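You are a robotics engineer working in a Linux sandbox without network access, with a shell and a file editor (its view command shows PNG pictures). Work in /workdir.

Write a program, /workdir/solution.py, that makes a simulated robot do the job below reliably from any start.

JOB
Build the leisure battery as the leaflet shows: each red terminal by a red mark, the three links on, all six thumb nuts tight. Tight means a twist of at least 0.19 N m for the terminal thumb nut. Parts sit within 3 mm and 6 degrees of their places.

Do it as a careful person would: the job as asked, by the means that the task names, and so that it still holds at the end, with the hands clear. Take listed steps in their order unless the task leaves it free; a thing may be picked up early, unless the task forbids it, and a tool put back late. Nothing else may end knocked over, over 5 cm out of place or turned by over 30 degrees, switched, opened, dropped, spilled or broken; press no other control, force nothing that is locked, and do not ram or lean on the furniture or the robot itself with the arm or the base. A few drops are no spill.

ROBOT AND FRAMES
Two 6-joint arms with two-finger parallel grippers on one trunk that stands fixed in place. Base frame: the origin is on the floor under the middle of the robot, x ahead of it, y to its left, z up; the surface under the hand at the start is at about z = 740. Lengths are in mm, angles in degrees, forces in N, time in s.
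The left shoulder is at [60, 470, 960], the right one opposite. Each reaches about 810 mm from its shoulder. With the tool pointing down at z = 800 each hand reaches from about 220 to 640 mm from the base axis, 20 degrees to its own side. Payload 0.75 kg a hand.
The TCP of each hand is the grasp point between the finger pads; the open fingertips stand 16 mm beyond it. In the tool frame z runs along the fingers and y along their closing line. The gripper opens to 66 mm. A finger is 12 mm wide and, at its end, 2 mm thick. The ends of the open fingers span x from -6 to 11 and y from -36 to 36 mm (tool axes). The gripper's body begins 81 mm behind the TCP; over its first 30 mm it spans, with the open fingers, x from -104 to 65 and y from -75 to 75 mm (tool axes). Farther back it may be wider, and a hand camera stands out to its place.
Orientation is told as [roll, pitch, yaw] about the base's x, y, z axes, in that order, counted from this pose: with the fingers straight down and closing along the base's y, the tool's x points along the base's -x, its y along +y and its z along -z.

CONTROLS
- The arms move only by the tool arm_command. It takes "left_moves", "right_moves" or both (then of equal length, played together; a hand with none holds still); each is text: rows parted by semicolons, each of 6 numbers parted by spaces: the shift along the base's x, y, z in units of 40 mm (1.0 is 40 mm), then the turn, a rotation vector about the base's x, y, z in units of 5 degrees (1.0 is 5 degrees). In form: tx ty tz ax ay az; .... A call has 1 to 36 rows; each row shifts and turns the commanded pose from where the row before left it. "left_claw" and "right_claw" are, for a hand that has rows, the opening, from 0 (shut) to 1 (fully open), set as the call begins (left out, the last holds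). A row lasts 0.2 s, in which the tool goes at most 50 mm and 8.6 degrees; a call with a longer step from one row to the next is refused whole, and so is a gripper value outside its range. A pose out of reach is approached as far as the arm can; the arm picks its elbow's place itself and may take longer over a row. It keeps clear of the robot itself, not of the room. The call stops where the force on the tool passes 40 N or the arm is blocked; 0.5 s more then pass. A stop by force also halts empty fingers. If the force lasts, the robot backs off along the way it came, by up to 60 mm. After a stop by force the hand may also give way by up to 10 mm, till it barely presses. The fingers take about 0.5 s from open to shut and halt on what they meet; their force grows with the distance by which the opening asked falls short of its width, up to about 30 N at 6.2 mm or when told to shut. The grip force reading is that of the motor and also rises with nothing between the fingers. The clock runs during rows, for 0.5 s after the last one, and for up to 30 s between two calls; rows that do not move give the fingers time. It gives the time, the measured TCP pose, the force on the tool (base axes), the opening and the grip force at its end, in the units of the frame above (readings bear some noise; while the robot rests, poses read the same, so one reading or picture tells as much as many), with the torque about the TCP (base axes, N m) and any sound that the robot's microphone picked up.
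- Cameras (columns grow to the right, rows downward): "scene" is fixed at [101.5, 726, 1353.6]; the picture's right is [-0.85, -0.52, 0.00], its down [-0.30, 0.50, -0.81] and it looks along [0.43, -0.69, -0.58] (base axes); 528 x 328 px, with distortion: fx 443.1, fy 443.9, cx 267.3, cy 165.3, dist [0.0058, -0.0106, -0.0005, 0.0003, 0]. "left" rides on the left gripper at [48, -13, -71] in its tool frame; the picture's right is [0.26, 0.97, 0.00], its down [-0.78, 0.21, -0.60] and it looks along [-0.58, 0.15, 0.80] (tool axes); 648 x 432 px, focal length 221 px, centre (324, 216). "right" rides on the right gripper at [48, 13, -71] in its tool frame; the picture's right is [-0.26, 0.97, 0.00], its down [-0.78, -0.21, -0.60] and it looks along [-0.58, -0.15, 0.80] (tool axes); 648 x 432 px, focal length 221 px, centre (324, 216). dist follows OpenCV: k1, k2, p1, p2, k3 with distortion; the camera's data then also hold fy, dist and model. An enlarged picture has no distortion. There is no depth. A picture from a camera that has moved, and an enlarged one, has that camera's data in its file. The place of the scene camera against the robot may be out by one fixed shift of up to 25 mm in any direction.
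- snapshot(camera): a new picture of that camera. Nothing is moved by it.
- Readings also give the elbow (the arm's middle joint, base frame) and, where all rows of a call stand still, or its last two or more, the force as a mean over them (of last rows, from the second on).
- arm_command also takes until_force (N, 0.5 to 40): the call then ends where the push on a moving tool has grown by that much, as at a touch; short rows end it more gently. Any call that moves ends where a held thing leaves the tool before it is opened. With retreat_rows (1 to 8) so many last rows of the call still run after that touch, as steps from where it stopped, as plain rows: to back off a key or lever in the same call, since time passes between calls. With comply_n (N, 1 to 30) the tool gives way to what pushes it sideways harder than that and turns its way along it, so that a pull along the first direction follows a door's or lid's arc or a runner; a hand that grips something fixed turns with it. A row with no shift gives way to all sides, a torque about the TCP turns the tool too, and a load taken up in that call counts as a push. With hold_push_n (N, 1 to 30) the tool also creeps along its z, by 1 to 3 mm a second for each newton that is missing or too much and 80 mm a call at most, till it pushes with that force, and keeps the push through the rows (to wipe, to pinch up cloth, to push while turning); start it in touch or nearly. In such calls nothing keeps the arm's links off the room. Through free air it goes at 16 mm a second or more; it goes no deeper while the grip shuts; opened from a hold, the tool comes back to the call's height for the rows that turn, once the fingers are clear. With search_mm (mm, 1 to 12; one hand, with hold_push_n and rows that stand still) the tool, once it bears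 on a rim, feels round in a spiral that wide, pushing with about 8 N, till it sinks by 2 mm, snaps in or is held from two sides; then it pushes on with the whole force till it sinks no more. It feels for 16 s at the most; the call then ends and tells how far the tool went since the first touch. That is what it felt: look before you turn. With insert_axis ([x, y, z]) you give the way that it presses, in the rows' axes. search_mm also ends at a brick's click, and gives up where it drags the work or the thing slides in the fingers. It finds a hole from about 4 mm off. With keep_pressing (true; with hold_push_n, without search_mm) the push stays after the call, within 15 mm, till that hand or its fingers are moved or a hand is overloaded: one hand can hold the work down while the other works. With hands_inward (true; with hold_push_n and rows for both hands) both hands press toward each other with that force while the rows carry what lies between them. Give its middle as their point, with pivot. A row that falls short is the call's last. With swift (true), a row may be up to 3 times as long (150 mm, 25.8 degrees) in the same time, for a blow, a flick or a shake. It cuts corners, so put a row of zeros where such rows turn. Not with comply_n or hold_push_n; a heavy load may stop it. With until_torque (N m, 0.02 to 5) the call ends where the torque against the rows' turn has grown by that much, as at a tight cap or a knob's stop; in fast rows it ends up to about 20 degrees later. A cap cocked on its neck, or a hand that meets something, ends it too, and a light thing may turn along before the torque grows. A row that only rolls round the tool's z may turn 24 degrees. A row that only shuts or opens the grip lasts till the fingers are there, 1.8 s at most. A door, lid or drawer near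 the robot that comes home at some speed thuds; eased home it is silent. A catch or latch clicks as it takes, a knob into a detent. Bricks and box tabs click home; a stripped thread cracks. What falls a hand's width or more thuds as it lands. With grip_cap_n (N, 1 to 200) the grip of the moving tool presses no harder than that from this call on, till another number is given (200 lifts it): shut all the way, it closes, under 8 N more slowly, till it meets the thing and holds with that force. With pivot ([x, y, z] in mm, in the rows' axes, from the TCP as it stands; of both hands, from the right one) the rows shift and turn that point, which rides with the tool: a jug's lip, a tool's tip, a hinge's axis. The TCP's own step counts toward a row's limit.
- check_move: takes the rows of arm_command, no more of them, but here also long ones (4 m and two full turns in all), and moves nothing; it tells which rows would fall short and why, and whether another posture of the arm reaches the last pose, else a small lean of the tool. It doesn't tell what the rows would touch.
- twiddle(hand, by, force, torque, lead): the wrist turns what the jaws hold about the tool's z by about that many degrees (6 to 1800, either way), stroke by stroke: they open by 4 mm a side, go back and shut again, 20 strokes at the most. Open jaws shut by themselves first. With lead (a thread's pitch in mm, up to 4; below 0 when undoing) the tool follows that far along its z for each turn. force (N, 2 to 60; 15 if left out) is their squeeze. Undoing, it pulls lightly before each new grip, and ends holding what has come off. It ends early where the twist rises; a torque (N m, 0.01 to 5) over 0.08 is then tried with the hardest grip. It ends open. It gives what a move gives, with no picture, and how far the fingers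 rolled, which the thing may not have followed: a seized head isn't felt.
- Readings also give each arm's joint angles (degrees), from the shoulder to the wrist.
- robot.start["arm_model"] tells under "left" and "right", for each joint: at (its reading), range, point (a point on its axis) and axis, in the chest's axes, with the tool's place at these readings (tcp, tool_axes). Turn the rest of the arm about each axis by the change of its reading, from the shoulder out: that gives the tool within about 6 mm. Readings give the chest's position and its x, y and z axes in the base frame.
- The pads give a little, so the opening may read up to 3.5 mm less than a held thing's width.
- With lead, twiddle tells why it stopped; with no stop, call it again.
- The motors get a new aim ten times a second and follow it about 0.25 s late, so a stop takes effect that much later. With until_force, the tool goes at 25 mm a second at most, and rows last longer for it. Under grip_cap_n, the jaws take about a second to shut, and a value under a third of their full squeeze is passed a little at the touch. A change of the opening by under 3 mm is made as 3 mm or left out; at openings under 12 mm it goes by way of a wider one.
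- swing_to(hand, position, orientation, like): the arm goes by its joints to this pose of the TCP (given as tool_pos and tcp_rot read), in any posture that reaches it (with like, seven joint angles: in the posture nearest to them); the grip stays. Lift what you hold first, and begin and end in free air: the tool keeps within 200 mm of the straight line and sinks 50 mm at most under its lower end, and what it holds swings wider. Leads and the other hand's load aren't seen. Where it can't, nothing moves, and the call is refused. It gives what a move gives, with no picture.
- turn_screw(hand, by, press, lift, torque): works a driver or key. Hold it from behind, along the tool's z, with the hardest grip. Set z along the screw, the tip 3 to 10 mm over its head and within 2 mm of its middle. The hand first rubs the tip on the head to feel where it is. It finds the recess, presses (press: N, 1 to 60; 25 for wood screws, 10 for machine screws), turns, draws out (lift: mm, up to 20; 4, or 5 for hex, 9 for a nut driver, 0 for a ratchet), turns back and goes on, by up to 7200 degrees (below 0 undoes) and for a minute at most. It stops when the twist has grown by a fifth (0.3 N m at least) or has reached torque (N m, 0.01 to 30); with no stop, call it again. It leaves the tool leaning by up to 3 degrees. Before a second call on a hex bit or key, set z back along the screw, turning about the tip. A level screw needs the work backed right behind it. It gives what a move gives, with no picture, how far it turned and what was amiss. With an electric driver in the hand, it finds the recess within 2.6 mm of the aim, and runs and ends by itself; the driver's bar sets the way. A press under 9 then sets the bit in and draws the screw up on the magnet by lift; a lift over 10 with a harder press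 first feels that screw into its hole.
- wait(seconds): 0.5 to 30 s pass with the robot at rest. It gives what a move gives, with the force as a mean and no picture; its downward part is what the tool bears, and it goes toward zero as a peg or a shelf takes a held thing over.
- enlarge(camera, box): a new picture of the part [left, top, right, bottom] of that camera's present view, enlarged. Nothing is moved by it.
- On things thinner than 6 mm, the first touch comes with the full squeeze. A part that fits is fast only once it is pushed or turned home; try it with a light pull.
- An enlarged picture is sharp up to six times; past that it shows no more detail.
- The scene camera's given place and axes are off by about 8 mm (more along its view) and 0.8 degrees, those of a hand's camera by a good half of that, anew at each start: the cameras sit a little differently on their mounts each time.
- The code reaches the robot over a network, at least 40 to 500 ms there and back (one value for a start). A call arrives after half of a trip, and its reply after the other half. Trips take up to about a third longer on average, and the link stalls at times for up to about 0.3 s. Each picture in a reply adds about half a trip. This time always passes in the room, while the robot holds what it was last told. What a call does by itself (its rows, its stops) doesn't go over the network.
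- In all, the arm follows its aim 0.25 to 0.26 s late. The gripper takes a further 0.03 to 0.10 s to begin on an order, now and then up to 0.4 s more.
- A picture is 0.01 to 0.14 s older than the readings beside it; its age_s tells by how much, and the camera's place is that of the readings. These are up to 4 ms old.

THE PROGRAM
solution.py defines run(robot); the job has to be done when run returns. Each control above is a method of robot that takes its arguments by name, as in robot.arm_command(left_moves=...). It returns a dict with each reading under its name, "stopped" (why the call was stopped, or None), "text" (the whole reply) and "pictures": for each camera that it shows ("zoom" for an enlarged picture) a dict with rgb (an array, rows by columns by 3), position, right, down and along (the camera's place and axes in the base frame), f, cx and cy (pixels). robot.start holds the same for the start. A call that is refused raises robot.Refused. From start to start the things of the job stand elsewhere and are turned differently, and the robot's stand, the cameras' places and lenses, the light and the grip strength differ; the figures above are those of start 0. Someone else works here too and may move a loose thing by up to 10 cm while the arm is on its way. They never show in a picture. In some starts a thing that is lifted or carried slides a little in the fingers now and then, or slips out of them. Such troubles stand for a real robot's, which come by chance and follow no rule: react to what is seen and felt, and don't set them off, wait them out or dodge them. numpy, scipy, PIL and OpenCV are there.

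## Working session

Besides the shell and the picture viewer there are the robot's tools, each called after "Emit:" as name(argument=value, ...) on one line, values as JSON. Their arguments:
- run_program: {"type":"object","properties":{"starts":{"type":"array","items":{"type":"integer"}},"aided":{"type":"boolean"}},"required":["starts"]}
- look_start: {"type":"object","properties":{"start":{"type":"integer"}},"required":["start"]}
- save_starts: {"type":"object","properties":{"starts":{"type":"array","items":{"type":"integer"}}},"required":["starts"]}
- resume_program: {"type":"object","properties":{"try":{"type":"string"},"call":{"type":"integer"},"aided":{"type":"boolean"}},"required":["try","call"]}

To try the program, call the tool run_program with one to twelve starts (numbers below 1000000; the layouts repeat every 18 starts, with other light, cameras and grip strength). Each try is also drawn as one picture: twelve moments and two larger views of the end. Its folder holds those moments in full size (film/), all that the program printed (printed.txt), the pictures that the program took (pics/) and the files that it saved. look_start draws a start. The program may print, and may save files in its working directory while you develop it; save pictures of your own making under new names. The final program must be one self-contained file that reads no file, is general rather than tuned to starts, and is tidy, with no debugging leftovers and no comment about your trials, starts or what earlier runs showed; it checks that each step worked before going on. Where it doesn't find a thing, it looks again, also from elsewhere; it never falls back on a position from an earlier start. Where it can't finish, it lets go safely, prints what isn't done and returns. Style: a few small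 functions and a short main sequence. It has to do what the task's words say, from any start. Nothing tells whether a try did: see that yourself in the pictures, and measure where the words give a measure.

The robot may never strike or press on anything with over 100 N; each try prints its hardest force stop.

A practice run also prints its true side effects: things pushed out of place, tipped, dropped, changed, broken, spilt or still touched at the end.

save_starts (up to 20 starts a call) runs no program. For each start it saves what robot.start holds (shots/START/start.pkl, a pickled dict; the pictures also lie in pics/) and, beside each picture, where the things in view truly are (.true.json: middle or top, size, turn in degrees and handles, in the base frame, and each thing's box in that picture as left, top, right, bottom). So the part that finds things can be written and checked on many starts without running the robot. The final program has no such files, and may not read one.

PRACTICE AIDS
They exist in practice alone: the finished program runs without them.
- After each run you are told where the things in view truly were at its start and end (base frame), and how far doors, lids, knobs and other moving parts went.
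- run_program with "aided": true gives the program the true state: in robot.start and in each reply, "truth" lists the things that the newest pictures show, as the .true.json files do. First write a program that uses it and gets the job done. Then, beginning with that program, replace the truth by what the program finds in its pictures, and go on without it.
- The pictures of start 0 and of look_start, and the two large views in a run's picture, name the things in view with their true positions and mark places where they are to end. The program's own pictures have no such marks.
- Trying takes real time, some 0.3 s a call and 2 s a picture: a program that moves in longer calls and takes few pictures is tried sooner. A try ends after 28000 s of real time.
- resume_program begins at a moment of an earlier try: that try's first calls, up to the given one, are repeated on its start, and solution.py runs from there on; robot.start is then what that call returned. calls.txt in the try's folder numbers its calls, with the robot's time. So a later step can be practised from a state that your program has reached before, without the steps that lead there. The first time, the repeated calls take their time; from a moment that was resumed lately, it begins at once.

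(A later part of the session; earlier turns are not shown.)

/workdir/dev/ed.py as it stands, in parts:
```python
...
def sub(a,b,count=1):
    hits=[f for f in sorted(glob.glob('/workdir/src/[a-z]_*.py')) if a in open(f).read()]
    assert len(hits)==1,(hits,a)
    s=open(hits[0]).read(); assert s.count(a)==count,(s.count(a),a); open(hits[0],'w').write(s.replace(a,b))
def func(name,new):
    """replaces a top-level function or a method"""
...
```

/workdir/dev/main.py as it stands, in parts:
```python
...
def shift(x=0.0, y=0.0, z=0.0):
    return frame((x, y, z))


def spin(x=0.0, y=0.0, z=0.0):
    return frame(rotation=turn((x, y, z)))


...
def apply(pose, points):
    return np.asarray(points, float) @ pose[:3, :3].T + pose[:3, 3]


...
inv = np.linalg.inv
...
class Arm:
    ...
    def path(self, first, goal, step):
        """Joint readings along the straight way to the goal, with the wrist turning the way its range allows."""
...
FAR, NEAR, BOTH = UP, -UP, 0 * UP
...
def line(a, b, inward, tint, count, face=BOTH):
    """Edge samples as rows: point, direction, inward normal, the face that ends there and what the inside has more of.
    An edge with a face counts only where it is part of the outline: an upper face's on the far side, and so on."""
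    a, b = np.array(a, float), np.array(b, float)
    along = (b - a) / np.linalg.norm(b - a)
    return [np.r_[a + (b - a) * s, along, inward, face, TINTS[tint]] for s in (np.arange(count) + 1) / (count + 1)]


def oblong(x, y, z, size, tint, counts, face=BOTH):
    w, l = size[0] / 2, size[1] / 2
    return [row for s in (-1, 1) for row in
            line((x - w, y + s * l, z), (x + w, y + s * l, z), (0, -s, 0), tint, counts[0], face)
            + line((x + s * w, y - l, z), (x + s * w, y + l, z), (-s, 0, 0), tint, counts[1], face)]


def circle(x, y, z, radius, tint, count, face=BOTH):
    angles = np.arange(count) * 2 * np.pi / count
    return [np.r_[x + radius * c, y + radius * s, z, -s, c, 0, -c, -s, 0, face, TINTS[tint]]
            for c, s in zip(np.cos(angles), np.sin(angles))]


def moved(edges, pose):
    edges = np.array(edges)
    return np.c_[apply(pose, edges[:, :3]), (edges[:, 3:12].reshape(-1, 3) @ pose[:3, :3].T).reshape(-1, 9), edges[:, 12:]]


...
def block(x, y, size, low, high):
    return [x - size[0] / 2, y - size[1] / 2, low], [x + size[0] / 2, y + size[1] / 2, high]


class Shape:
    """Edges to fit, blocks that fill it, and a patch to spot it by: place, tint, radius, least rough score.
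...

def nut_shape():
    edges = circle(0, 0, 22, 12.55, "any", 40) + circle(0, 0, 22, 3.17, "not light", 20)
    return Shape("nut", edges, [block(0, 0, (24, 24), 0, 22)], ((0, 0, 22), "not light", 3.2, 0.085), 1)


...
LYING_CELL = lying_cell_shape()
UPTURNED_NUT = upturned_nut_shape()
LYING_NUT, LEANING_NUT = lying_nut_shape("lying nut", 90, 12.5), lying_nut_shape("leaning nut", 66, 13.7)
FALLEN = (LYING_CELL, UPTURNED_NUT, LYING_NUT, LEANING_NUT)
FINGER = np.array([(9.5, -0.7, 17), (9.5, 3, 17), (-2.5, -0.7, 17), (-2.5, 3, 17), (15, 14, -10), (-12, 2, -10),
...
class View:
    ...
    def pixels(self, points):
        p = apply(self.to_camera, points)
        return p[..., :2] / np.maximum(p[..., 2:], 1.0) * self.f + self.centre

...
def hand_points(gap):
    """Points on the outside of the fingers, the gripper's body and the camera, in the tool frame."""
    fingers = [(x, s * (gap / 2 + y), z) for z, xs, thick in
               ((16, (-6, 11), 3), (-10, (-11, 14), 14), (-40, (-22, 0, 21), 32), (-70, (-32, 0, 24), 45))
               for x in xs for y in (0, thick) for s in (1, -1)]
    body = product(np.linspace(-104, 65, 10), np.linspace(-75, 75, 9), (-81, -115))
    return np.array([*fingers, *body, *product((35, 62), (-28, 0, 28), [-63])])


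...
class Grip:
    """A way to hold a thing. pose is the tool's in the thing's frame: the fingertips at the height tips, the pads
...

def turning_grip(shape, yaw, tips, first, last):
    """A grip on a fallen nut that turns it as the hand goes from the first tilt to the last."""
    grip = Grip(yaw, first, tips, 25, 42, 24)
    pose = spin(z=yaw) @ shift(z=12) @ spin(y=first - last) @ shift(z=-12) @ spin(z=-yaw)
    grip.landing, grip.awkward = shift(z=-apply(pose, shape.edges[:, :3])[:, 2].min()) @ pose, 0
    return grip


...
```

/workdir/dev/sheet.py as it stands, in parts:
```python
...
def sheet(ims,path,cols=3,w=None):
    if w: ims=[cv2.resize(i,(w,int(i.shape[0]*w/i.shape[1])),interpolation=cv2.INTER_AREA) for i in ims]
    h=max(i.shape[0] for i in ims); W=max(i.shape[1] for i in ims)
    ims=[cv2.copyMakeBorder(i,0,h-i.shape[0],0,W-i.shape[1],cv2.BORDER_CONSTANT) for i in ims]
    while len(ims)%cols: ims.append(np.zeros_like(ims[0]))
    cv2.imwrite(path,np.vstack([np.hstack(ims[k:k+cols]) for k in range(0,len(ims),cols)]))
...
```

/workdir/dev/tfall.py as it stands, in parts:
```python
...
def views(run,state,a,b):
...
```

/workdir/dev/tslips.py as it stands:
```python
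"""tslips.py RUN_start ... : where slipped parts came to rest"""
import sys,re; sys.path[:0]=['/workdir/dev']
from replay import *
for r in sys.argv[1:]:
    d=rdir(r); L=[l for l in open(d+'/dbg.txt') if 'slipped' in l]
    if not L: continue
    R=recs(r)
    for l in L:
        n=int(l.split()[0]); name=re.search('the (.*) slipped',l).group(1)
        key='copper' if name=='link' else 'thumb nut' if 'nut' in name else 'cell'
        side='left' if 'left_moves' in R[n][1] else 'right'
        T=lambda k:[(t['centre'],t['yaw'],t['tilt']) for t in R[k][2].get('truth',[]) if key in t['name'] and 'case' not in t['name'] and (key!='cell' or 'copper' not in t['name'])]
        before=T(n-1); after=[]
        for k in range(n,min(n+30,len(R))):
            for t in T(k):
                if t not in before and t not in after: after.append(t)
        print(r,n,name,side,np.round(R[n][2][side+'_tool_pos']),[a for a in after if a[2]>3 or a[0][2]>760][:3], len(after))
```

```bash
cd /workdir; grep -n "TROUBLE\|STOP" runs/043_start1{12,13,14,15,16,17,18,19,20,21,22}/dbg.txt | cut -c6-190; df -h /workdir | tail -1
```

```text
043_start112/dbg.txt:269:346 TROUBLE 6 the fingers missed the nut
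043_start112/dbg.txt:314:440 STOP left [518.8 278.3 863.4] stopped in row 22 (left hand): the torque grew by the amount asked; the commanded pose is 
043_start112/dbg.txt:369:524 STOP left [503.4 233.4 864.5] stopped in row 20 (left hand): the torque grew by the amount asked; the commanded pose is 
043_start112/dbg.txt:432:618 STOP left [445.6 256.1 865.6] stopped in row 21 (left hand): the torque grew by the amount asked; the commanded pose is 
043_start112/dbg.txt:494:708 STOP left [429.2 210.4 863. ] stopped in row 24 (left hand): the torque grew by the amount asked; the commanded pose is 
043_start112/dbg.txt:555:800 STOP left [482.6 191.9 864.7] stopped in row 21 (left hand): the torque grew by the amount asked; the commanded pose is 
043_start112/dbg.txt:618:893 STOP left [424.9 146.  863.7] stopped in row 23 (left hand): the torque grew by the amount asked; the commanded pose is 
043_start113/dbg.txt:157:192 STOP left [477.   53.1 779.3] stopped in row 4 (left hand): the held thing left the tool; the commanded pose is now the 
043_start113/dbg.txt:158:192 TROUBLE 9 the link slipped out of the fingers
043_start113/dbg.txt:299:400 STOP left [483.5 352.3 865.7] stopped in row 24 (left hand): the torque grew by the amount asked; the commanded pose is 
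043_start113/dbg.txt:355:486 STOP left [495.8 303.6 862.7] stopped in row 22 (left hand): the torque grew by the amount asked; the commanded pose is 
043_start113/dbg.txt:417:577 STOP left [438.7 291.9 863.1] stopped in row 22 (left hand): the torque grew by the amount asked; the commanded pose is 
043_start113/dbg.txt:480:669 STOP left [448.8 246.8 865.1] stopped in row 21 (left hand): the torque grew by the amount asked; the commanded pose is 
043_start113/dbg.txt:541:761 STOP left [505.1 258.6 863.3] stopped in row 23 (left hand): the torque grew by the amount asked; the commanded pose is 
043_start113/dbg.txt:602:853 STOP left [508.7 215.4 862.9] stopped in row 20 (left hand): the torque grew by the amount asked; the commanded pose is 
043_start114/dbg.txt:49:87 STOP left [409.1 113.  844.7] stopped in row 1 (left hand): the force on the tool passed its limit at 40 N (the readings
043_start114/dbg.txt:136:177 STOP left [272.3 135.5 844. ] stopped in row 1 (left hand): the force on the tool passed its limit at 40 N (the readings
043_start114/dbg.txt:294:392 STOP left [402.4  83.6 865.7] stopped in row 22 (left hand): the torque grew by the amount asked; the commanded pose is 
043_start114/dbg.txt:352:481 STOP left [355.5  94.  865.9] stopped in row 22 (left hand): the torque grew by the amount asked; the commanded pose is 
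043_start114/dbg.txt:410:570 STOP left [363.7 149.1 862.4] stopped in row 23 (left hand): the torque grew by the amount asked; the commanded pose is 
043_start114/dbg.txt:473:664 STOP left [318.4 158.1 864. ] stopped in row 23 (left hand): the torque grew by the amount asked; the commanded pose is 
043_start114/dbg.txt:527:749 STOP left [306.8 105.2 863.6] stopped in row 22 (left hand): the torque grew by the amount asked; the commanded pose is 
043_start114/dbg.txt:587:841 STOP left [260.2 119.  864.2] stopped in row 21 (left hand): the torque grew by the amount asked; the commanded pose is 
043_start115/dbg.txt:138:176 TROUBLE 9 the link is not where it was
043_start115/dbg.txt:301:433 STOP left [393.2 136.8 864.6] stopped in row 20 (left hand): the torque grew by the amount asked; the commanded pose is 
043_start115/dbg.txt:359:520 TROUBLE 5 the case is not where it was
043_start115/dbg.txt:364:558 STOP left [381.7 181.3 863.3] stopped in row 13 (left hand): the torque grew by the amount asked; the commanded pose is 
043_start115/dbg.txt:421:650 STOP left [437.3 190.6 864.6] stopped in row 21 (left hand): the torque grew by the amount asked; the commanded pose is 
043_start115/dbg.txt:483:747 STOP left [432.4 235.1 867.3] stopped in row 23 (left hand): the torque grew by the amount asked; the commanded pose is 
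043_start115/dbg.txt:542:839 STOP left [374.1 226.3 864. ] stopped in row 21 (left hand): the torque grew by the amount asked; the commanded pose is 
043_start115/dbg.txt:590:911 TROUBLE 1 the case is not where it was
043_start115/dbg.txt:599:954 TROUBLE 1 the case is not where it was
043_start115/dbg.txt:610:1004 STOP left [363.3 271.3 864.3] stopped in row 12 (left hand): the torque grew by the amount asked; the commanded pose is 
043_start116/dbg.txt:14:45 STOP right [256.   -0.7 836.8] stopped in row 1 (right hand): the force on the tool passed its limit at 40 N (the reading
043_start116/dbg.txt:315:422 STOP left [406.6 265.9 863.4] stopped in row 21 (left hand): the torque grew by the amount asked; the commanded pose is 
043_start116/dbg.txt:383:524 STOP left [410.6 222.2 863.9] stopped in row 21 (left hand): the torque grew by the amount asked; the commanded pose is 
043_start116/dbg.txt:450:621 STOP left [356.6 213.7 864.9] stopped in row 21 (left hand): the torque grew by the amount asked; the commanded pose is 
043_start116/dbg.txt:507:708 STOP left [363.2 165.7 864.2] stopped in row 22 (left hand): the torque grew by the amount asked; the commanded pose is 
043_start116/dbg.txt:567:803 STOP left [418.4 176.5 862.3] stopped in row 23 (left hand): the torque grew by the amount asked; the commanded pose is 
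043_start116/dbg.txt:625:892 STOP left [428.8 133.6 863.2] stopped in row 20 (left hand): the torque grew by the amount asked; the commanded pose is 
043_start117/dbg.txt:14:44 STOP left [549.9 358.7 836.8] stopped in row 1 (left hand): the force on the tool passed its limit at 40 N (the readings
043_start117/dbg.txt:156:201 TROUBLE 9 the link is not where it was
043_start117/dbg.txt:329:502 STOP left [476.8 333.9 863.1] stopped in row 22 (left hand): the torque grew by the amount asked; the commanded pose is 
043_start117/dbg.txt:387:593 STOP left [484.5 289.5 862.7] stopped in row 21 (left hand): the torque grew by the amount asked; the commanded pose is 
043_start117/dbg.txt:449:685 STOP left [428.  276.  863.8] stopped in row 24 (left hand): the torque grew by the amount asked; the commanded pose is 
043_start117/dbg.txt:508:773 STOP left [436.7 231.  864.1] stopped in row 21 (left hand): the torque grew by the amount asked; the commanded pose is 
043_start117/dbg.txt:572:868 STOP left [490.2 243.6 864.5] stopped in row 22 (left hand): the torque grew by the amount asked; the commanded pose is 
043_start117/dbg.txt:629:957 STOP left [470.6 183.9 865. ] stopped in row 21 (left hand): the torque grew by the amount asked; the commanded pose is 
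043_start118/dbg.txt:335:435 STOP left [497.7 318.  864.1] stopped in row 22 (left hand): the torque grew by the amount asked; the commanded pose is 
043_start118/dbg.txt:393:526 STOP left [498.4 270.8 863.2] stopped in row 22 (left hand): the torque grew by the amount asked; the commanded pose is 
043_start118/dbg.txt:450:618 STOP left [439.8 274.8 863.5] stopped in row 22 (left hand): the torque grew by the amount asked; the commanded pose is 
043_start118/dbg.txt:464:638 STOP right [ 344.6 -258.7  787.6] stopped in row 3 (right hand): the held thing left the tool; the commanded pose is now the
043_start118/dbg.txt:465:638 TROUBLE 3 the nut slipped out of the fingers
043_start118/dbg.txt:519:750 STOP left [436.  229.1 864.2] stopped in row 23 (left hand): the torque grew by the amount asked; the commanded pose is 
043_start118/dbg.txt:535:767 STOP right [ 314.1 -315.7  785.8] stopped in row 3 (right hand): the held thing left the tool; the commanded pose is now the
043_start118/dbg.txt:536:767 TROUBLE 2 the nut slipped out of the fingers
043_start118/dbg.txt:584:873 STOP left [493.3 225.5 864.4] stopped in row 23 (left hand): the torque grew by the amount asked; the commanded pose is 
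043_start118/dbg.txt:643:967 STOP left [480.2 179.4 862.7] stopped in row 22 (left hand): the torque grew by the amount asked; the commanded pose is 
043_start119/dbg.txt:96:198 STOP left [240.2 145.  844.1] stopped in row 3 (left hand): the force on the tool passed its limit at 48 N (the readings
043_start119/dbg.txt:198:305 STOP right [ 260.5 -130.3  780.1] stopped in row 4 (right hand): the held thing left the tool; the commanded pose is now the
043_start119/dbg.txt:199:305 TROUBLE 9 the link slipped out of the fingers
043_start119/dbg.txt:353:551 STOP left [268.4 150.4 864. ] stopped in row 22 (left hand): the torque grew by the amount asked; the commanded pose is 
043_start119/dbg.txt:358:565 STOP left [268.7 150.8 866.8] stopped in row 5 (left hand): the torque grew by the amount asked; the commanded pose is n
043_start119/dbg.txt:430:672 STOP left [271.4 101.5 865.3] stopped in row 21 (left hand): the torque grew by the amount asked; the commanded pose is 
043_start119/dbg.txt:488:766 STOP left [216.8  97.6 864.2] stopped in row 22 (left hand): the torque grew by the amount asked; the commanded pose is 
043_start119/dbg.txt:544:857 STOP left [220.6  49.  863.6] stopped in row 21 (left hand): the torque grew by the amount asked; the commanded pose is 
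043_start119/dbg.txt:571:901 TROUBLE 2 the nut is not as it should be
043_start119/dbg.txt:617:1001 STOP left [276.8  57.2 864.7] stopped in row 22 (left hand): the torque grew by the amount asked; the commanded pose is 
043_start119/dbg.txt:647:1048 TROUBLE 1 the nut is not as it should be
043_start119/dbg.txt:691:1146 STOP left [281.3  12.2 863. ] stopped in row 21 (left hand): the torque grew by the amount asked; the commanded pose is 
043_start120/dbg.txt:162:211 STOP left [348.  114.  844.2] stopped in row 3 (left hand): the force on the tool passed its limit at 40 N (the readings
043_start120/dbg.txt:355:471 STOP left [369.1 209.9 868.6] stopped in row 23 (left hand): the torque grew by the amount asked; the commanded pose is 
043_start120/dbg.txt:411:563 STOP left [373.4 166.  864.9] stopped in row 16 (left hand): the torque grew by the amount asked; the commanded pose is 
043_start120/dbg.txt:416:577 STOP left [372.8 169.6 865. ] stopped in row 8 (left hand): the torque grew by the amount asked; the commanded pose is n
043_start120/dbg.txt:471:664 STOP left [317.  161.  866.3] stopped in row 21 (left hand): the torque grew by the amount asked; the commanded pose is 
043_start120/dbg.txt:531:756 STOP left [318.4 114.1 866.8] stopped in row 22 (left hand): the torque grew by the amount asked; the commanded pose is 
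043_start120/dbg.txt:588:844 STOP left [375.8 116.5 863.7] stopped in row 23 (left hand): the torque grew by the amount asked; the commanded pose is 
043_start120/dbg.txt:646:933 STOP left [376.4  75.  864.1] stopped in row 22 (left hand): the torque grew by the amount asked; the commanded pose is 
043_start121/dbg.txt:98:142 STOP left [478.1 250.1 844.4] stopped in row 1 (left hand): the force on the tool passed its limit at 40 N (the readings
043_start121/dbg.txt:159:204 STOP left [455.  157.1 844.2] stopped in row 1 (left hand): the force on the tool passed its limit at 40 N (the readings
043_start121/dbg.txt:277:357 TROUBLE 6 the nut is not where it was
043_start121/dbg.txt:332:470 STOP left [510.1 286.1 865.6] stopped in row 24 (left hand): the torque grew by the amount asked; the commanded pose is 
043_start121/dbg.txt:356:504 STOP left [320.2 -29.2 787.5] stopped in row 4 (left hand): the held thing left the tool; the commanded pose is now the 
043_start121/dbg.txt:357:504 TROUBLE 5 the nut slipped out of the fingers
043_start121/dbg.txt:403:598 STOP left [499.  240.9 867.5] stopped in row 21 (left hand): the torque grew by the amount asked; the commanded pose is 
043_start121/dbg.txt:408:606 TROUBLE 5 the case is not where it was
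043_start121/dbg.txt:415:646 STOP left [501.  236.6 864. ] stopped in row 5 (left hand): the torque grew by the amount asked; the commanded pose is n
043_start121/dbg.txt:422:657 STOP left [501.8 227.  870.1] stopped in row 5 (left hand): the torque grew by the amount asked; the commanded pose is n
043_start121/dbg.txt:427:663 STOP left [495.7 244.  864.9] stopped in row 4 (left hand): the torque grew by the amount asked; the commanded pose is n
043_start121/dbg.txt:483:752 STOP left [440.7 257.6 863.9] stopped in row 25 (left hand): the torque grew by the amount asked; the commanded pose is 
043_start121/dbg.txt:537:835 STOP left [422.1 214.  863.9] stopped in row 22 (left hand): the torque grew by the amount asked; the commanded pose is 
043_start121/dbg.txt:594:927 STOP left [476.4 197.8 863.9] stopped in row 22 (left hand): the torque grew by the amount asked; the commanded pose is 
043_start121/dbg.txt:651:1019 STOP left [444.4 150.6 867.3] stopped in row 23 (left hand): the torque grew by the amount asked; the commanded pose is 
043_start122/dbg.txt:276:401 STOP left [296.3 145.9 863.2] stopped in row 24 (left hand): the torque grew by the amount asked; the commanded pose is 
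043_start122/dbg.txt:336:492 STOP left [342.9 149.5 863.3] stopped in row 21 (left hand): the torque grew by the amount asked; the commanded pose is 
043_start122/dbg.txt:391:578 STOP left [348.3  92.3 863.9] stopped in row 23 (left hand): the torque grew by the amount asked; the commanded pose is 
043_start122/dbg.txt:449:666 STOP left [393.7  97.8 865.7] stopped in row 23 (left hand): the torque grew by the amount asked; the commanded pose is 
043_start122/dbg.txt:507:754 STOP left [390.4 153.4 864.2] stopped in row 24 (left hand): the torque grew by the amount asked; the commanded pose is 
043_start122/dbg.txt:569:848 STOP left [427.6 168.  865.9] stopped in row 21 (left hand): the torque grew by the amount asked; the commanded pose is 
/dev/vda        252G  9.2G   72G  12% /
```

```bash
cd /workdir; python3 dev/tslips.py 29_2 29_4 38_100 38_103 38_105 38_109 38_110 43_113 43_118 43_119 43_121 43_123 2>&1 | cut -c1-260; sed -n 345,362p runs/043_start115/dbg.txt | cut -c1-200;  sed -n 400,428p runs/043_start121/dbg.txt | cut -c1-200; sed -n 556,572p runs/043_start119/dbg.txt | cut -c1-200
```

```text
29_2 184 plus cell left [324. 297. 932.] [([329.0, 302.0, 791.0], 167.0, 0)] 1
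29_2 225 plus cell left [334. 300. 871.] [([330.0, 299.0, 791.0], 164.0, 0)] 1
29_4 49 minus cell left [359. 428. 870.] [([397.0, 379.0, 760.0], 109.0, 90)] 1
38_100 67 minus cell left [352. 426. 871.] [([276.0, 445.0, 760.0], -42.0, 90)] 1
38_103 659 nut left [421. 247. 894.] [([491.0, 283.0, 845.0], 117.0, 0), ([480.0, 239.0, 845.0], 64.0, 0), ([426.0, 252.0, 851.0], -157.0, 0)] 3
38_103 949 nut left [284. -62. 776.] [] 3
38_105 108 minus cell left [428. 335. 967.] [([440.0, 422.0, 791.0], 160.0, 0), ([552.0, 428.0, 789.0], 120.0, 0), ([513.0, 269.0, 791.0], 39.0, 0)] 3
38_105 787 plus cell left [506. 258. 955.] [([494.0, 161.0, 762.0], -91.0, 91), ([495.0, 162.0, 760.0], -132.0, 90)] 2
38_109 600 nut left [475. 179. 892.] [([413.0, 189.0, 845.0], 98.0, 0), ([466.0, 171.0, 851.0], 18.0, 0), ([399.0, 145.0, 845.0], 101.0, 0)] 3
38_110 697 nut right [ 376. -192.  784.] [] 1
43_113 192 link left [478.  45. 782.] [] 2
43_118 638 nut right [ 344. -259.  787.] [([498.0, 318.0, 845.0], -171.0, 0)] 2
43_118 767 nut right [ 314. -316.  785.] [] 1
43_119 305 link right [ 258. -123.  778.] [] 1
43_121 504 nut left [318. -28. 790.] [] 1
43_123 341 link left [384.  75. 884.] [([321.0, 2.0, 746.0], -116.0, 180)] 1
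496 stroke 2 5.11 2.74 23.70 0.09 [ 3.9 -0.4 34.3]
499 compare 0.95 60 0.68 191 err [-0.8  0.9  5.7] [0.5 1.1 0.2] case [ 0.6  2.  -0.8] hold [-2.3  0.9 50.4]
501 reach left [-0.1 -0.3  0.9] [ 0.1 -0.3 -0.2] [-0.1  0.3 -0.3  0.2  0.3 -0.3]
502 stroke 3 5.69 3.65 23.70 0.09 [ 2.7 -0.6 32.7]
505 compare 0.95 60 0.73 186 err [-1.2  1.4  5.4] [0.3 1.2 0.2] case [-0.1 -1.7 -0.5] hold [-1.6  0.6 52.2]
507 reach left [-0.6  1.   1.7] [-0.4 -0.2 -0.1] [ 0.   0.2  0.1 -0.3 -0.   0.1]
508 reach left [ 0.1 -0.3  0.5] [-0.   0.2 -0.2] [ 0.1 -0.   0.2 -0.1 -0.3 -0.1]
509 stroke 4 5.38 4.57 23.70 0.04 [ 2.4 -0.8 35.2]
512 compare 0.98 60 0.77 177 err [-0.3  0.4  2.9] [ 0.3  1.4 -0.3] case [-1.8  1.   1.2] hold [ 0.8 -0.9 49.2]
514 reach left [ 0.6 -1.4 -1.5] [ 0.1  0.2 -0. ] [ 0.1 -0.1 -0.2  0.   0.1  0.1]
515 reach left [0.3 1.4 0.4] [ 0.1  0.1 -0. ] [-0.2 -0.   0.2  0.1 -0.2 -0.3]
516 reach left [-1.6  1.   0.5] [-0.  -0.3 -0. ] [-0.1 -0.1  0.2  0.1  0.2 -0.2]
517 stroke 5 2.86 5.48 23.70 0.03 [ 2.6 -0.8 30.9]
520 compare 0.97 60 0.63 183 err [-0.5  0.4  1.9] [ 0.4  1.5 -0.3] case [0.3 1.5 0.2] hold [-1.3 -1.4 53.4]
520 TROUBLE 5 the case is not where it was
550 survey 3 16 case 406 223 99; nut 446 -353 0; nut 412 -290 0; nut 512 -217 0; nut 588 -240 -0; [ 0.8 -0.2  0.3 -1.6  3.   2.1] [ 0.5 -0.1  0.2 -1.4  1.3 -0.8]
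552 reach left [ 1.   1.2 -0.7] [ 0.1 -0.1  0.1] [ 0.2 -0.3  0.4 -0.1 -0.2  0.3]
555 compare 0.98 60 0.69 169 err [-0.9  1.   1.4] [-0.   0.2 -0. ] case [-0.7 -1.   0.1] hold [-1.5  1.1 45.4]
594 compare 0.95 60 0.85 274 err [-0.7  0.2  2.5] [ 0.9  2.  -0.2] case [ 0.1  0.2 -0.1] hold [-1.4  0.1 52.6]
596 reach left [-0.3  0.9  2.8] [-0.1 -0.2  0. ] [-0.1  0.3  0.1 -0.  -0.2 -0.1]
597 reach left [-0.4 -0.5  0.2] [0.  0.  0.1] [ 0.1 -0.1  0.2  0.  -0.1  0.1]
598 STOP left [499.  240.9 867.5] stopped in row 21 (left hand): the torque grew by the amount asked; the commanded pose is 
598 stroke 6 2.46 6.00 23.70 -0.18 [ 1.6 -0.5 34. ]
603 snug [23. 18. 27. 32. 38.] 23.70
603 RESULT tight 6.00
606 compare 0.98 60 0.64 233 err [-0.5  0.1  1.4] [ 0.6  1.6 -0.3] case [ 1.3 -1.3  0.1] hold [-3.1  2.4 50.5]
606 TROUBLE 5 the case is not where it was
636 survey 4 16 case 462 211 -103; nut 456 -313 0; nut 502 -284 0; nut 384 -281 -0; nut 402 -332 0; [-0.  -0.1  0.2  0.3 -0.6 -3.9] [-0.1 -0.2  0.2  0.9 -1.4 -0. ]
638 reach left [-1.3 -1.1  0.1] [0.  0.1 0.1] [-0.1  0.4 -0.6 -0.1  0.3  0.1]
641 compare 0.87 60 0.71 247 err [ 2.3 -2.1  1.3] [0.2 0.3 0. ] case [-2.  -0.8  0.1] hold [-0.9  5.  45.5]
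643 reach left [ 1.7  1.  -1.3] [ 0.2  0.4 -0. ] [-0.2 -0.1 -0.   0.2 -0.3 -0.3]
644 reach left [-0.8  1.3  0.6] [-0.1 -0.3  0.1] [-0.1  0.1 -0.  -0.1  0.3 -0. ]
645 reach left [-1.2  0.1  1. ] [-0.1 -0.3  0.1] [ 0.   0.1  0.1 -0.1  0.2  0.1]
646 STOP left [501.  236.6 864. ] stopped in row 5 (left hand): the torque grew by the amount asked; the commanded pose is n
646 stroke 0 1.26 0.06 23.00 -0.22 [ 2.   1.9 30.5]
649 snug [6. 1. 1.] 21.80
652 compare 0.97 60 0.68 257 err [ 2.3 -2.1  1.2] [0.5 0.8 0. ] case [-0.7  0.7 -0.3] hold [-1.3  3.  48.9]
654 reach left [-0.8  1.2  2.3] [-0.2 -0.2 -0.1] [-0.1  0.1  0.3 -0.2 -0.2 -0.1]
655 reach left [-1.5 -0.2  0.9] [ 0.1 -0.6  0.5] [-0.   0.2 -0.1  0.2  0.5  0.4]
656 reach left [ 2.2  0.6 -2.7] [-0.1  0.9 -0.1] [-0.  -0.4  0.3 -0.3 -0.7 -0. ]
657 STOP left [501.8 227.  870.1] stopped in row 5 (left hand): the torque grew by the amount asked; the commanded pose is n
657 stroke 1 1.23 0.11 0.00 -0.01 [ 3.3 12.9 36.6]
657 snug [] 0.00
660 compare 0.88 56 0.75 241 err [-0.  -0.9  1.7] [0.6 1.  0. ] case [ 0.4 -0.1 -0.3] hold [11.2  8.6 40.4]
662 reach left [-0.3 -0.4 -0.6] [-0.   0.3 -0.5] [ 0.1 -0.3  0.4 -0.1 -0.4 -0.4]
663 STOP left [495.7 244.  864.9] stopped in row 4 (left hand): the torque grew by the amount asked; the commanded pose is n
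663 stroke 2 1.67 0.11 24.30 -0.19 [ 1.2 -2.7 31.4]
875 reach right [-2.4  1.  -0.9] [ 0.1 -0.5 -0.1] [ 0.1  0.  -0.3 -0.3 -0.2  0.3]
876 reach right [ 0.8 -0.  -1.9] [-0.3  0.1 -0.1] [-0.1 -0.3  0.2  0.5  0.2 -0.6]
877 grasp nut 23.90 23.40 [ 0.6 -1.1 -2.1]
882 reach right [-0.4  2.  -1. ] [-0.3 -0.2 -0.1] [ 0.1  0.  -0.3  0.1 -0.1 -0. ]
883 put 0.98 45 [ 0.2 -1.4 -0.1] 0.18
887 fetch nut 24.70 [384. -12.]
891 reach left [-1.   1.4  2.2] [ 0.   0.  -0.2] [ 0.2  0.2 -0.  -0.  -0.2 -0. ]
892 locate nut 0.90 60 [-1.  -1.2  1.8] [0.3 0.2]
893 reach left [-0.5 -0.2 -1.6] [ 0.  -0.2  0.1] [-0.  -0.2  0.1  0.1 -0.1  0.1]
894 locate nut 0.97 60 [-0.1  0.3  0.3] [0.3 0. ]
895 reach left [ 1.5 -0.8  0.8] [-0.1  0.2  0.1] [-0.1  0.1 -0.  -0.   0.2 -0. ]
896 reach left [ 0.7 -0.4  1.5] [0.1 0.1 0.1] [-0.   0.1  0.1 -0.1 -0.1  0.1]
897 grasp nut 23.90 23.30 [ 0.2 -0.5  1.8]
900 reach left [ 0.3  1.3 -0.3] [-0.4  0.  -0.3] [-0.   0.  -0.1 -0.4  0.2 -0.2]
901 compare 0.52 46 0.84 180 err [ 1.5  2.5 27.4] [ 0.9 -1.   0.3] case [ 4.5  1.4 -0.8] hold [ 1.5  0.1 28.9]
901 TROUBLE 2 the nut is not as it should be
904 reach left [ 0.7  1.4 -0.8] [ 0.3 -0.1 -0.3] [ 0.2 -0.8  1.4 -0.2 -0.8 -0.1]
```

```bash
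cd /workdir; cat dev/sheet.py; python3 - <<'E'
import sys,glob,cv2; sys.path[:0]=['/workdir/dev']
from sheet import sheet
F=[]
for r,n in ((115,520),(121,606),(119,901),(119,1048),(115,176),(117,201)):
    F+=glob.glob('/workdir/runs/043_start%d/ov/%04d_*.jpg'%(r,n))[:1]
print(F)
sheet([cv2.imread(f) for f in F],'/workdir/tmp/s.png',2,800)
E
```

```text
import sys,pickle,glob,cv2,numpy as np
def sheet(ims,path,cols=3,w=None):
    if w: ims=[cv2.resize(i,(w,int(i.shape[0]*w/i.shape[1])),interpolation=cv2.INTER_AREA) for i in ims]
    h=max(i.shape[0] for i in ims); W=max(i.shape[1] for i in ims)
    ims=[cv2.copyMakeBorder(i,0,h-i.shape[0],0,W-i.shape[1],cv2.BORDER_CONSTANT) for i in ims]
    while len(ims)%cols: ims.append(np.zeros_like(ims[0]))
    cv2.imwrite(path,np.vstack([np.hstack(ims[k:k+cols]) for k in range(0,len(ims),cols)]))
def load(n): return pickle.load(open(glob.glob(f'/workdir/runs/{int(n):03d}_*/log.pkl')[0],'rb'))
if __name__=='__main__':
    L=[e for e in load(sys.argv[1]) if e['kind']=='pic']; ims=[]
    for i,e in enumerate(L):
        if sys.argv[2]=='all' or e['tag'] in sys.argv[2].split(',') or str(i) in sys.argv[2].split(','):
            im=e['P']['rgb'][:,:,::-1].copy(); cv2.putText(im,f"{i} {e['tag']}",(5,22),0,0.7,(0,255,0),2); ims.append(im)
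    sheet(ims,'/workdir/tmp/s.png',int(sys.argv[3]) if len(sys.argv)>3 else 3,int(sys.argv[4]) if len(sys.argv)>4 else None)
['/workdir/runs/043_start115/ov/0520_compare.jpg', '/workdir/runs/043_start121/ov/0606_compare.jpg', '/workdir/runs/043_start119/ov/0901_compare.jpg', '/workdir/runs/043_start119/ov/1048_compare.jpg', '/workdir/runs/043_start115/ov/0176_locate.jpg', '/workdir/runs/043_start117/ov/0201_locate.jpg']
```

View /workdir/tmp/s.png

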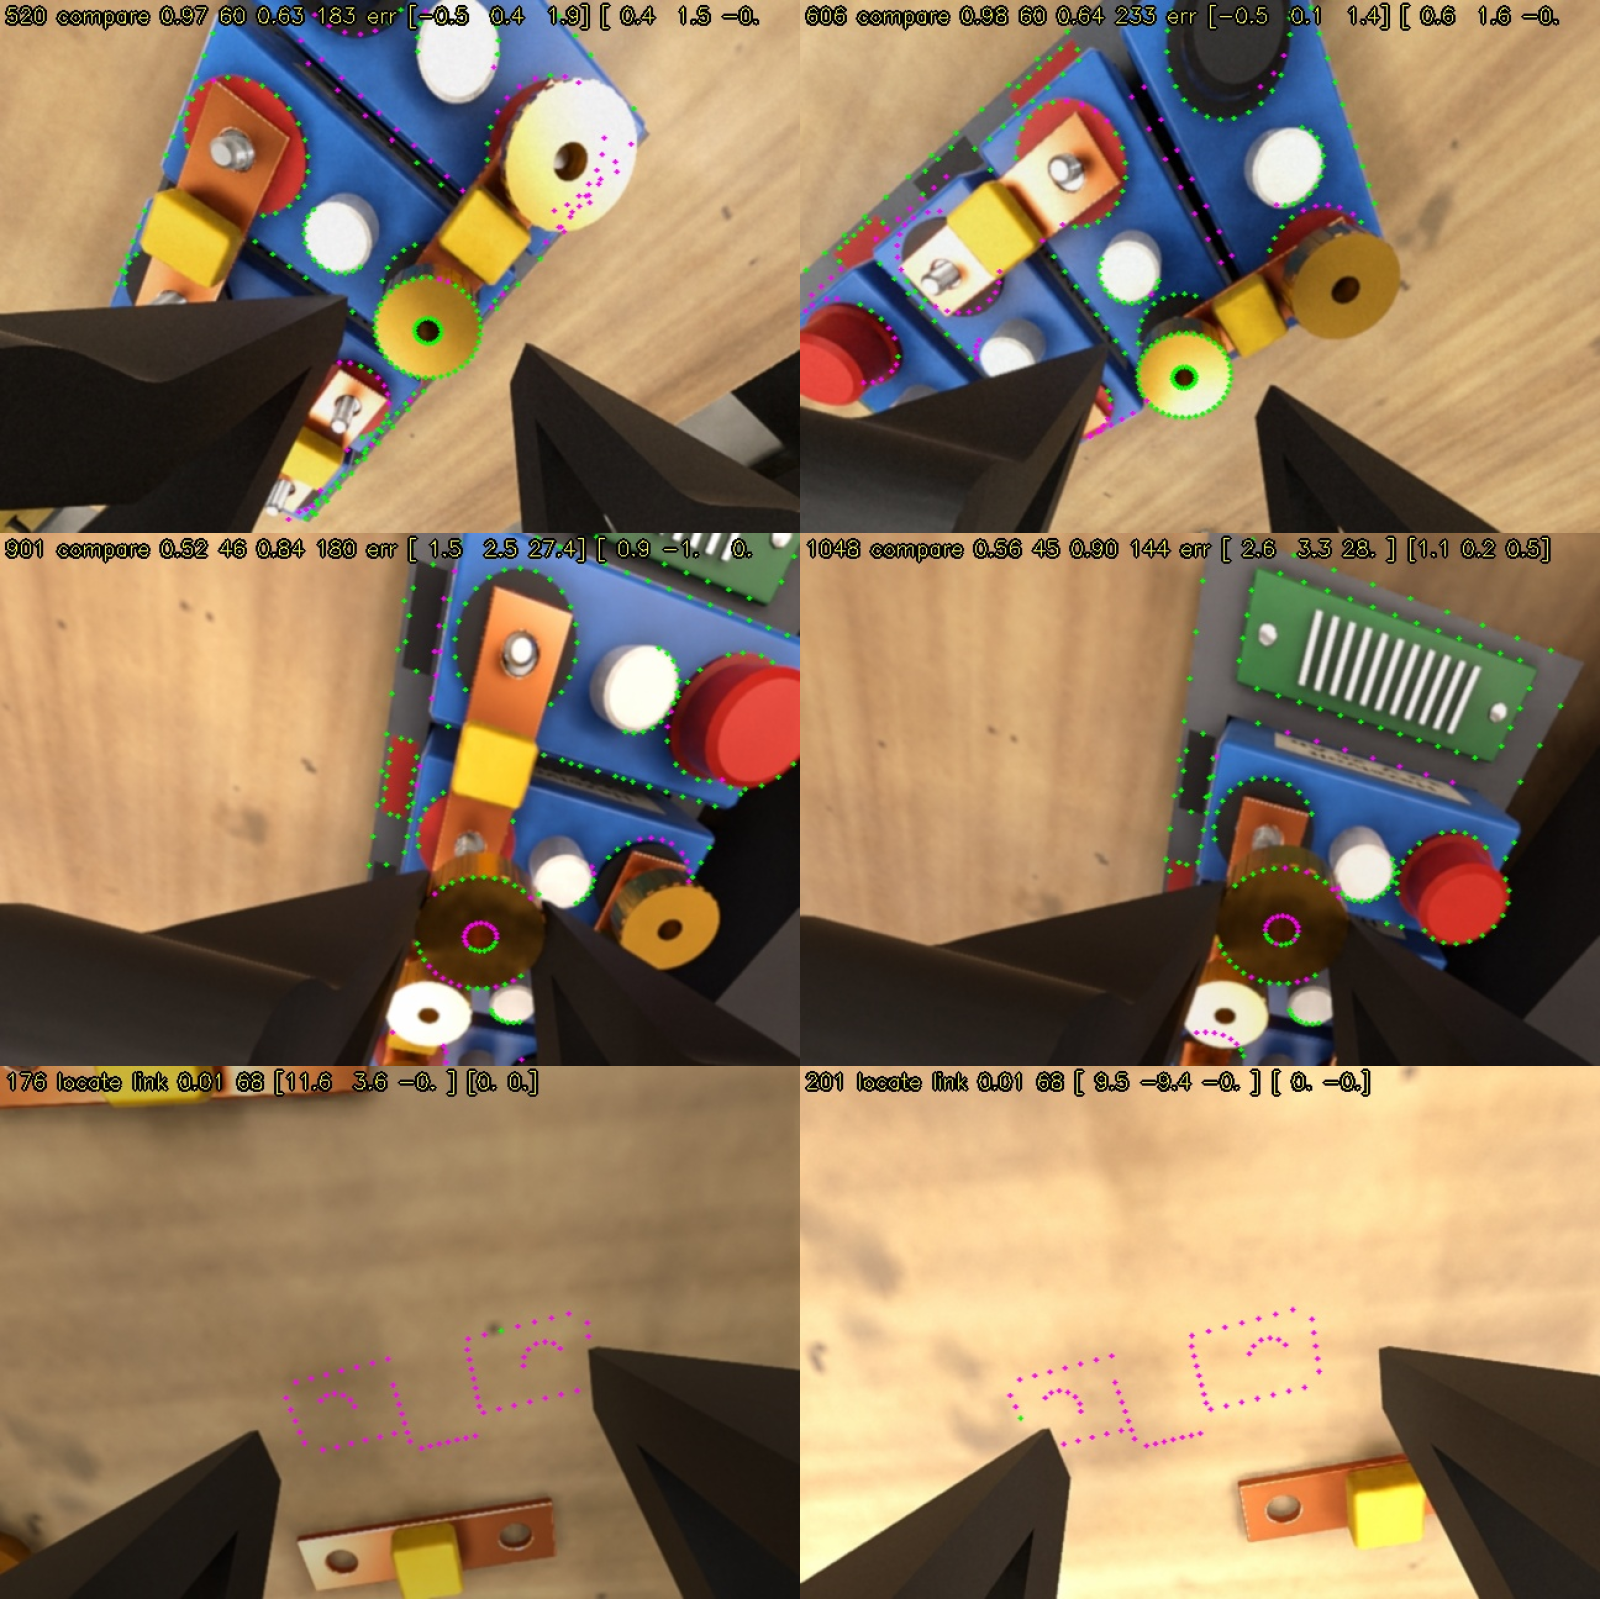

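```bash
cd /workdir; ls runs/043_start123/ov | grep state; cat dev/exp_dip.py | head -40; cat > tmp/t1.py <<'E'
import sys; sys.path[:0]=['/workdir/dev']
from tfall import *
B,V,R=views('43_123','/workdir/runs/043_start123/ov/0463_state.pkl',467,535)
ims=[]
for v in V:
    p=v.pixels(np.array([321.,2,750])); d=np.linalg.norm(v.camera[:3,3]-(321,2,750)); r=int(60*v.f/d)
    if r<p[0]<v.rgb.shape[1]-r and r*.7<p[1]<v.rgb.shape[0]-r*.7:
        c=v.rgb[max(int(p[1])-r,0):int(p[1])+r,int(p[0])-r:int(p[0])+r]
        ims.append(cv2.resize((c[:,:,::-1]*255).astype(np.uint8),(260,260),interpolation=cv2.INTER_CUBIC))
print(len(ims)); sheet(ims[:18],'/workdir/tmp/s.png',6)
E
python3 tmp/t1.py
```

```text
0066_state.pkl
0166_state.pkl
0196_state.pkl
0229_state.pkl
0260_state.pkl
0309_state.pkl
0409_state.pkl
0463_state.pkl
0534_state.pkl
0605_state.pkl
0676_state.pkl
0747_state.pkl
0818_state.pkl
0889_state.pkl
0960_state.pkl
1031_state.pkl
import sys; sys.path[:0]=['/workdir/dev']
import main
from main import *
from dbg import DBG,TAP
import dbg
def load_state(B,path):
    import pickle
    BY={s.name:s for s in (CASE,*CELLS,LINK,NUT,*FALLEN)}
    S=pickle.load(open(path,'rb'))
    for a,d in zip(B.arms,S['arms']): a.__dict__.update(d); a.calibrated=True
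    B.things=[]
    for name,pose,home,seat in S['things']:
        t=Thing(BY[name],pose); t.home,t.seat=home,seat; B.things.append(t)
    B.case=B.things[0]; B.bare,B.usable,B.surveys=S['bare'],S['usable'],S['surveys']; B.once_bare=B.bare.copy()
def trial(robot,state,n=10,noise=1.2,variants=None):
    robot=TAP(robot); B=Bench(robot); load_state(B,state); arm=B.left; dbg.STATE['pics']=False
    shape,seat=STEPS[len(B.seated())]
    seat=fetch(B,shape,seat); cell=arm.load; rng=np.random.default_rng(1); variants=variants or [(TIPPED,DIP)]; out=[[] for v in variants]
    travel(B,arm,over_bay(B,arm,seat,18,0,22))
    for k in range(n*len(variants)):
        main.TIPPED,main.DIP=variants[k%len(variants)]
        compare(B,arm,cell,seat)
        arm.reach(over_bay(B,arm,seat,0,-4,10,main.TIPPED),2,arm.hold[:3,3],step=10,tries=2)
        compare(B,arm,cell,seat)
        e=rng.normal(0,noise,2); DBG('NOISE',k%len(variants),e); keep=B.case.pose; B.case.pose=keep@shift(*e)
        ok=dip(B,arm,seat); out[k%len(variants)].append(int(ok)); B.case.pose=keep
        arm.move(shift(z=20)@arm.pose,step=8)
        arm.reach(over_bay(B,arm,seat,3,0,16),4,step=8,tries=3)
    print(out)
T=(-6,9); A=((-3.5,-4,-3.5),T,2.2),((-3.5,3,-4.5),T,1.5),((-3,3,-7),T,4.5),((2,3,-8),T,4)
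U=(-9,9)
VAR=[(T,A+(((1,3,-13),(-6,0),0),((1,2,-21),(0,0),0))),(T,A+(((1.5,2,-20),(0,0),0),)),
 (U,(((-3.5,-6,-3.5),U,2.2),((-3,-6,-7),U,4.5),((2,-6,-8),U,4),((1,-6,-10),(-9,0),0),((0.5,3,-11),(-9,0),0),((0.5,2,-21),(0,0),0)))]
10
```

View /workdir/tmp/s.png

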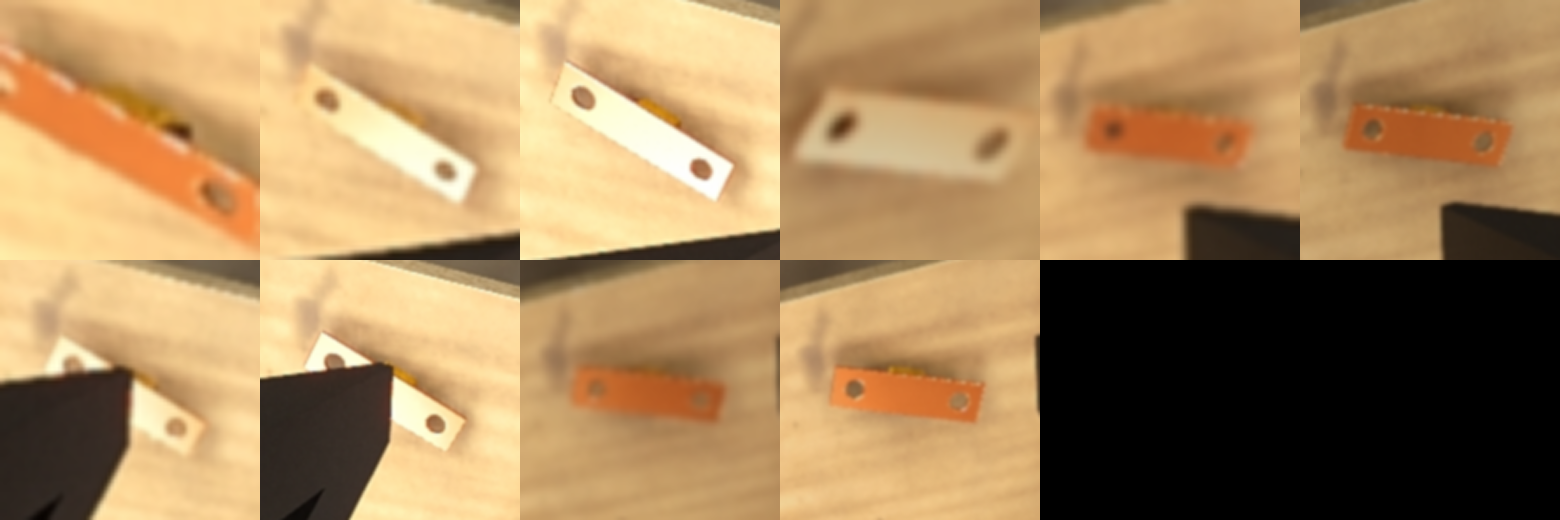

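```bash
cd /workdir/dev; cat ed.py; cat tsurvey2.py; cat > /tmp/e1.py <<'E'
import sys; sys.path[:0]=['/workdir/dev']
from ed import *
sub('''def nut_shape():''','''def upturned_link_shape():
    edges = oblong(0, 0, 12, (65.5, 17.4), "any", (18, 6), FAR) + oblong(0, 0, 11, (65.5, 17.4), "any", (18, 6), NEAR)
    edges += circle(-23, 0, 12, -4.2, "any", 12) + circle(23, 0, 12, -4.2, "any", 12)
    return Shape("upturned link", edges, [block(0, 0, (64, 16), 11, 12), block(0, 0, (14, 14), 0, 11)],
                 ((0, 0, 12), "red", 14, 0.06), 180, 3)


def lying_link_shape():
    """A link on its long edge, with its yellow block towards +x."""
    edges = oblong(0, 0, 17.8, (2.3, 65.5), "any", (0, 18), FAR) + oblong(0, 0, 0.2, (2.3, 65.5), "any", (0, 18), NEAR)
    edges += oblong(5.8, 0, 17.8, (9, 15.7), "yellow", (4, 7), FAR) + oblong(5.8, 0, 0, (9, 15.7), "yellow", (4, 7), NEAR)
    for s in (1, -1):
        edges += line((0, 32.8 * s, 0), (0, 32.8 * s, 17.8), (0, -s, 0), "any", 5)
        edges += list(moved(circle(0, 0, 0, -4, "any", 10), shift(0, 23 * s, 9) @ spin(y=90)))
    return Shape("lying link", edges, [block(0, 0, (1, 18), 1, 17), block(5.8, 0, (9, 15.7), 0, 17.8)],
                 ((5.8, 0, 14), "yellow", 9, 0.06), nudges=3)


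def nut_shape():''')
sub('''FALLEN = (LYING_CELL, UPTURNED_NUT, LYING_NUT, LEANING_NUT)''','''UPTURNED_LINK, LYING_LINK = upturned_link_shape(), lying_link_shape()
FALLEN = (LYING_CELL, UPTURNED_LINK, LYING_LINK, UPTURNED_NUT, LYING_NUT, LEANING_NUT)''')
sub('''    return np.array([*fingers, *body, *product((35, 62), (-28, 0, 28), [-63])])''','''    wrist = product((-50, 0, 50), (-45, 0, 45), (-160, -205, -250))
    return np.array([*fingers, *body, *wrist, *product((35, 62), (-28, 0, 28), [-63])])''')
func('turning_grip','''def turning_grips(shape, tilts, tips, width, at=0, yaws=(0,)):
    """Grips on a fallen part that turn its +x side up as the hand goes from one of the tilts to the other."""
    grips = []
    for yaw, (back, first, last) in product(yaws, ((0, *tilts), (180, *tilts[::-1]))):
        pivot = spin(z=yaw) @ shift(at, 0, 12)
        pose = pivot @ spin(y=tilts[0] - tilts[1]) @ inv(pivot)
        grips.append(Grip(yaw + back, first, tips, width, width + 18, 24, pivot[:2, 3]))
        grips[-1].landing = shift(z=-apply(pose, shape.edges[:, :3])[:, 2].min()) @ pose
        grips[-1].awkward = 0
    return grips
''')
E
grep -n "TURNING_GRIPS\|turning_grip" *.py | grep -v "^main\|^final"
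```

```text
import glob
def sub(a,b,count=1):
    hits=[f for f in sorted(glob.glob('/workdir/src/[a-z]_*.py')) if a in open(f).read()]
    assert len(hits)==1,(hits,a)
    s=open(hits[0]).read(); assert s.count(a)==count,(s.count(a),a); open(hits[0],'w').write(s.replace(a,b))
def func(name,new):
    """replaces a top-level function or a method"""
    import re
    for f in sorted(glob.glob('/workdir/src/[a-z]_*.py')):
        L=open(f).read().split('\n')
        ind=len(new)-len(new.lstrip(' '))
        for i,l in enumerate(L):
            if re.match(r' {%d}(def|class) %s\b'%(ind,name),l):
                j=i+1
                while j<len(L) and (not L[j].strip() or len(L[j])-len(L[j].lstrip())>ind): j+=1
                while not L[j-1].strip(): j-=1
                L[i:j]=new.rstrip('\n').split('\n'); open(f,'w').write('\n'.join(L)); return
    raise KeyError(name)
"""re-runs the surveys of recorded full runs with the present code"""
from replay import *
import dbg
import re,time,cv2
from main import *
from sheet import sheet
np.set_printoptions(precision=1,suppress=True,linewidth=200)
NAMES={'cell case':CASE,'minus end cell':MINUS_CELL,'link cell':LINK_CELL,'plus end cell':PLUS_CELL,'copper cell link':LINK,'terminal thumb nut':NUT}
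BYNAME={s.name:s for s in (*NAMES.values(),*FALLEN)}
def surveys(r):
    R=recs(r); out=[]; cur=[]
    for n,(name,k,rep) in enumerate(R):
        if name=='snapshot' and R[n+1][0]=='enlarge':
            if cur and n-cur[-1]>12: out.append(cur); cur=[]
            cur.append(n)
    return R,out+[cur]
def load_state(B,path):
    S=pickle.load(open(path,'rb'))
    for a,d in zip(B.arms,S['arms']): a.__dict__.update(d); a.calibrated=True
    B.things=[]
    for name,pose,home,seat in S['things']:
        t=Thing(BYNAME[name],pose); t.home,t.seat=home,seat; B.things.append(t)
    B.case=B.things[0]; B.bare,B.usable,B.surveys=S['bare'],S['usable'],S['surveys']; B.once_bare=B.bare.copy()
def test(r,R,ns,ims):
    class Rb: start=R[0][2]
    B=Bench(Rb); st=[f for f in sorted(glob.glob(rdir(r)+'/ov/*state.pkl')) if int(f[-14:-10])<ns[0]]
    if st: load_state(B,st[-1])
    rounds=[]
    for n in ns:
        side=R[n][1]['camera']
        if rounds and rounds[-1][0]==side: rounds[-1][1].append(n)
        else: rounds.append((side,[n]))
    B.park=lambda *a:None; used=[0]
    def look_round(arm,lookouts):
        if not rounds: return []
        side,nn=rounds.pop(0); arm.gap=66; used[0]+=1
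        W,Z=[],[]
        for n in nn: arm.read(R[n-1][2]); W.append(View(arm,unpack(R[n][2])['pictures'][side])); Z.append(View(arm,unpack(R[n+1][2])['pictures']['zoom']))
        if not arm.calibrated: calibrate(arm,W)
        for v in W+Z: v.refresh()
        return W+Z
    B.look_round=look_round; T={}
    for n in ns:
        for t in R[n][2].get('truth',[]):
            if t['name'] in NAMES: T[(t['name'],tuple(np.round(np.array(t['centre'][:2])/5)))]=t
    t0=time.time(); ident=B.identify
    def identify(groups):
        return ident(groups)
    B.identify=identify
    try: B.survey()
    except Trouble as e: print(r,ns[0],'TROUBLE',e); return
    out=[]
    for t in T.values():
        sh=NAMES[t['name']]; p=upright(*t['centre'][:2],t['yaw'])
        c=sorted([x for x in B.things if x.shape is sh and apart(x.pose,p)<25],key=lambda x:apart(x.pose,p))
        if not c: out.append('MISS %s %s'%(sh.name,t['centre'])); continue
        e=apart(c[0].pose,p); y=(yaw_of(inv(p)@c[0].pose)+sh.turns/2)%sh.turns-sh.turns/2
        if e>9 or abs(y)>4: out.append('%s %.0f/%.0f'%(sh.name,e,y))
    print(r,ns[0],'seated',len(B.seated()),'rounds',used[0]//2,len(B.things),len(T),'%.0fs'%(time.time()-t0),out,[(t.shape.name,t.pose[:2,3]) for t in B.things if t.shape in FALLEN],flush=True)
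    im=dbg.draw_map(B); cv2.putText(im,'%s %d'%(r,ns[0]),(5,20),0,0.7,(255,255,255),2); ims.append(im)
if __name__=='__main__':
    ims=[]
    for r in sys.argv[1:]:
        r,*which=r.split(':'); R,S=surveys(r)
        for k,ns in enumerate(S):
            if not which or str(k) in which: test(r,R,ns,ims)
    sheet(ims,'/workdir/tmp/s%d.png'%(len(sys.argv)%2),3,640)
```

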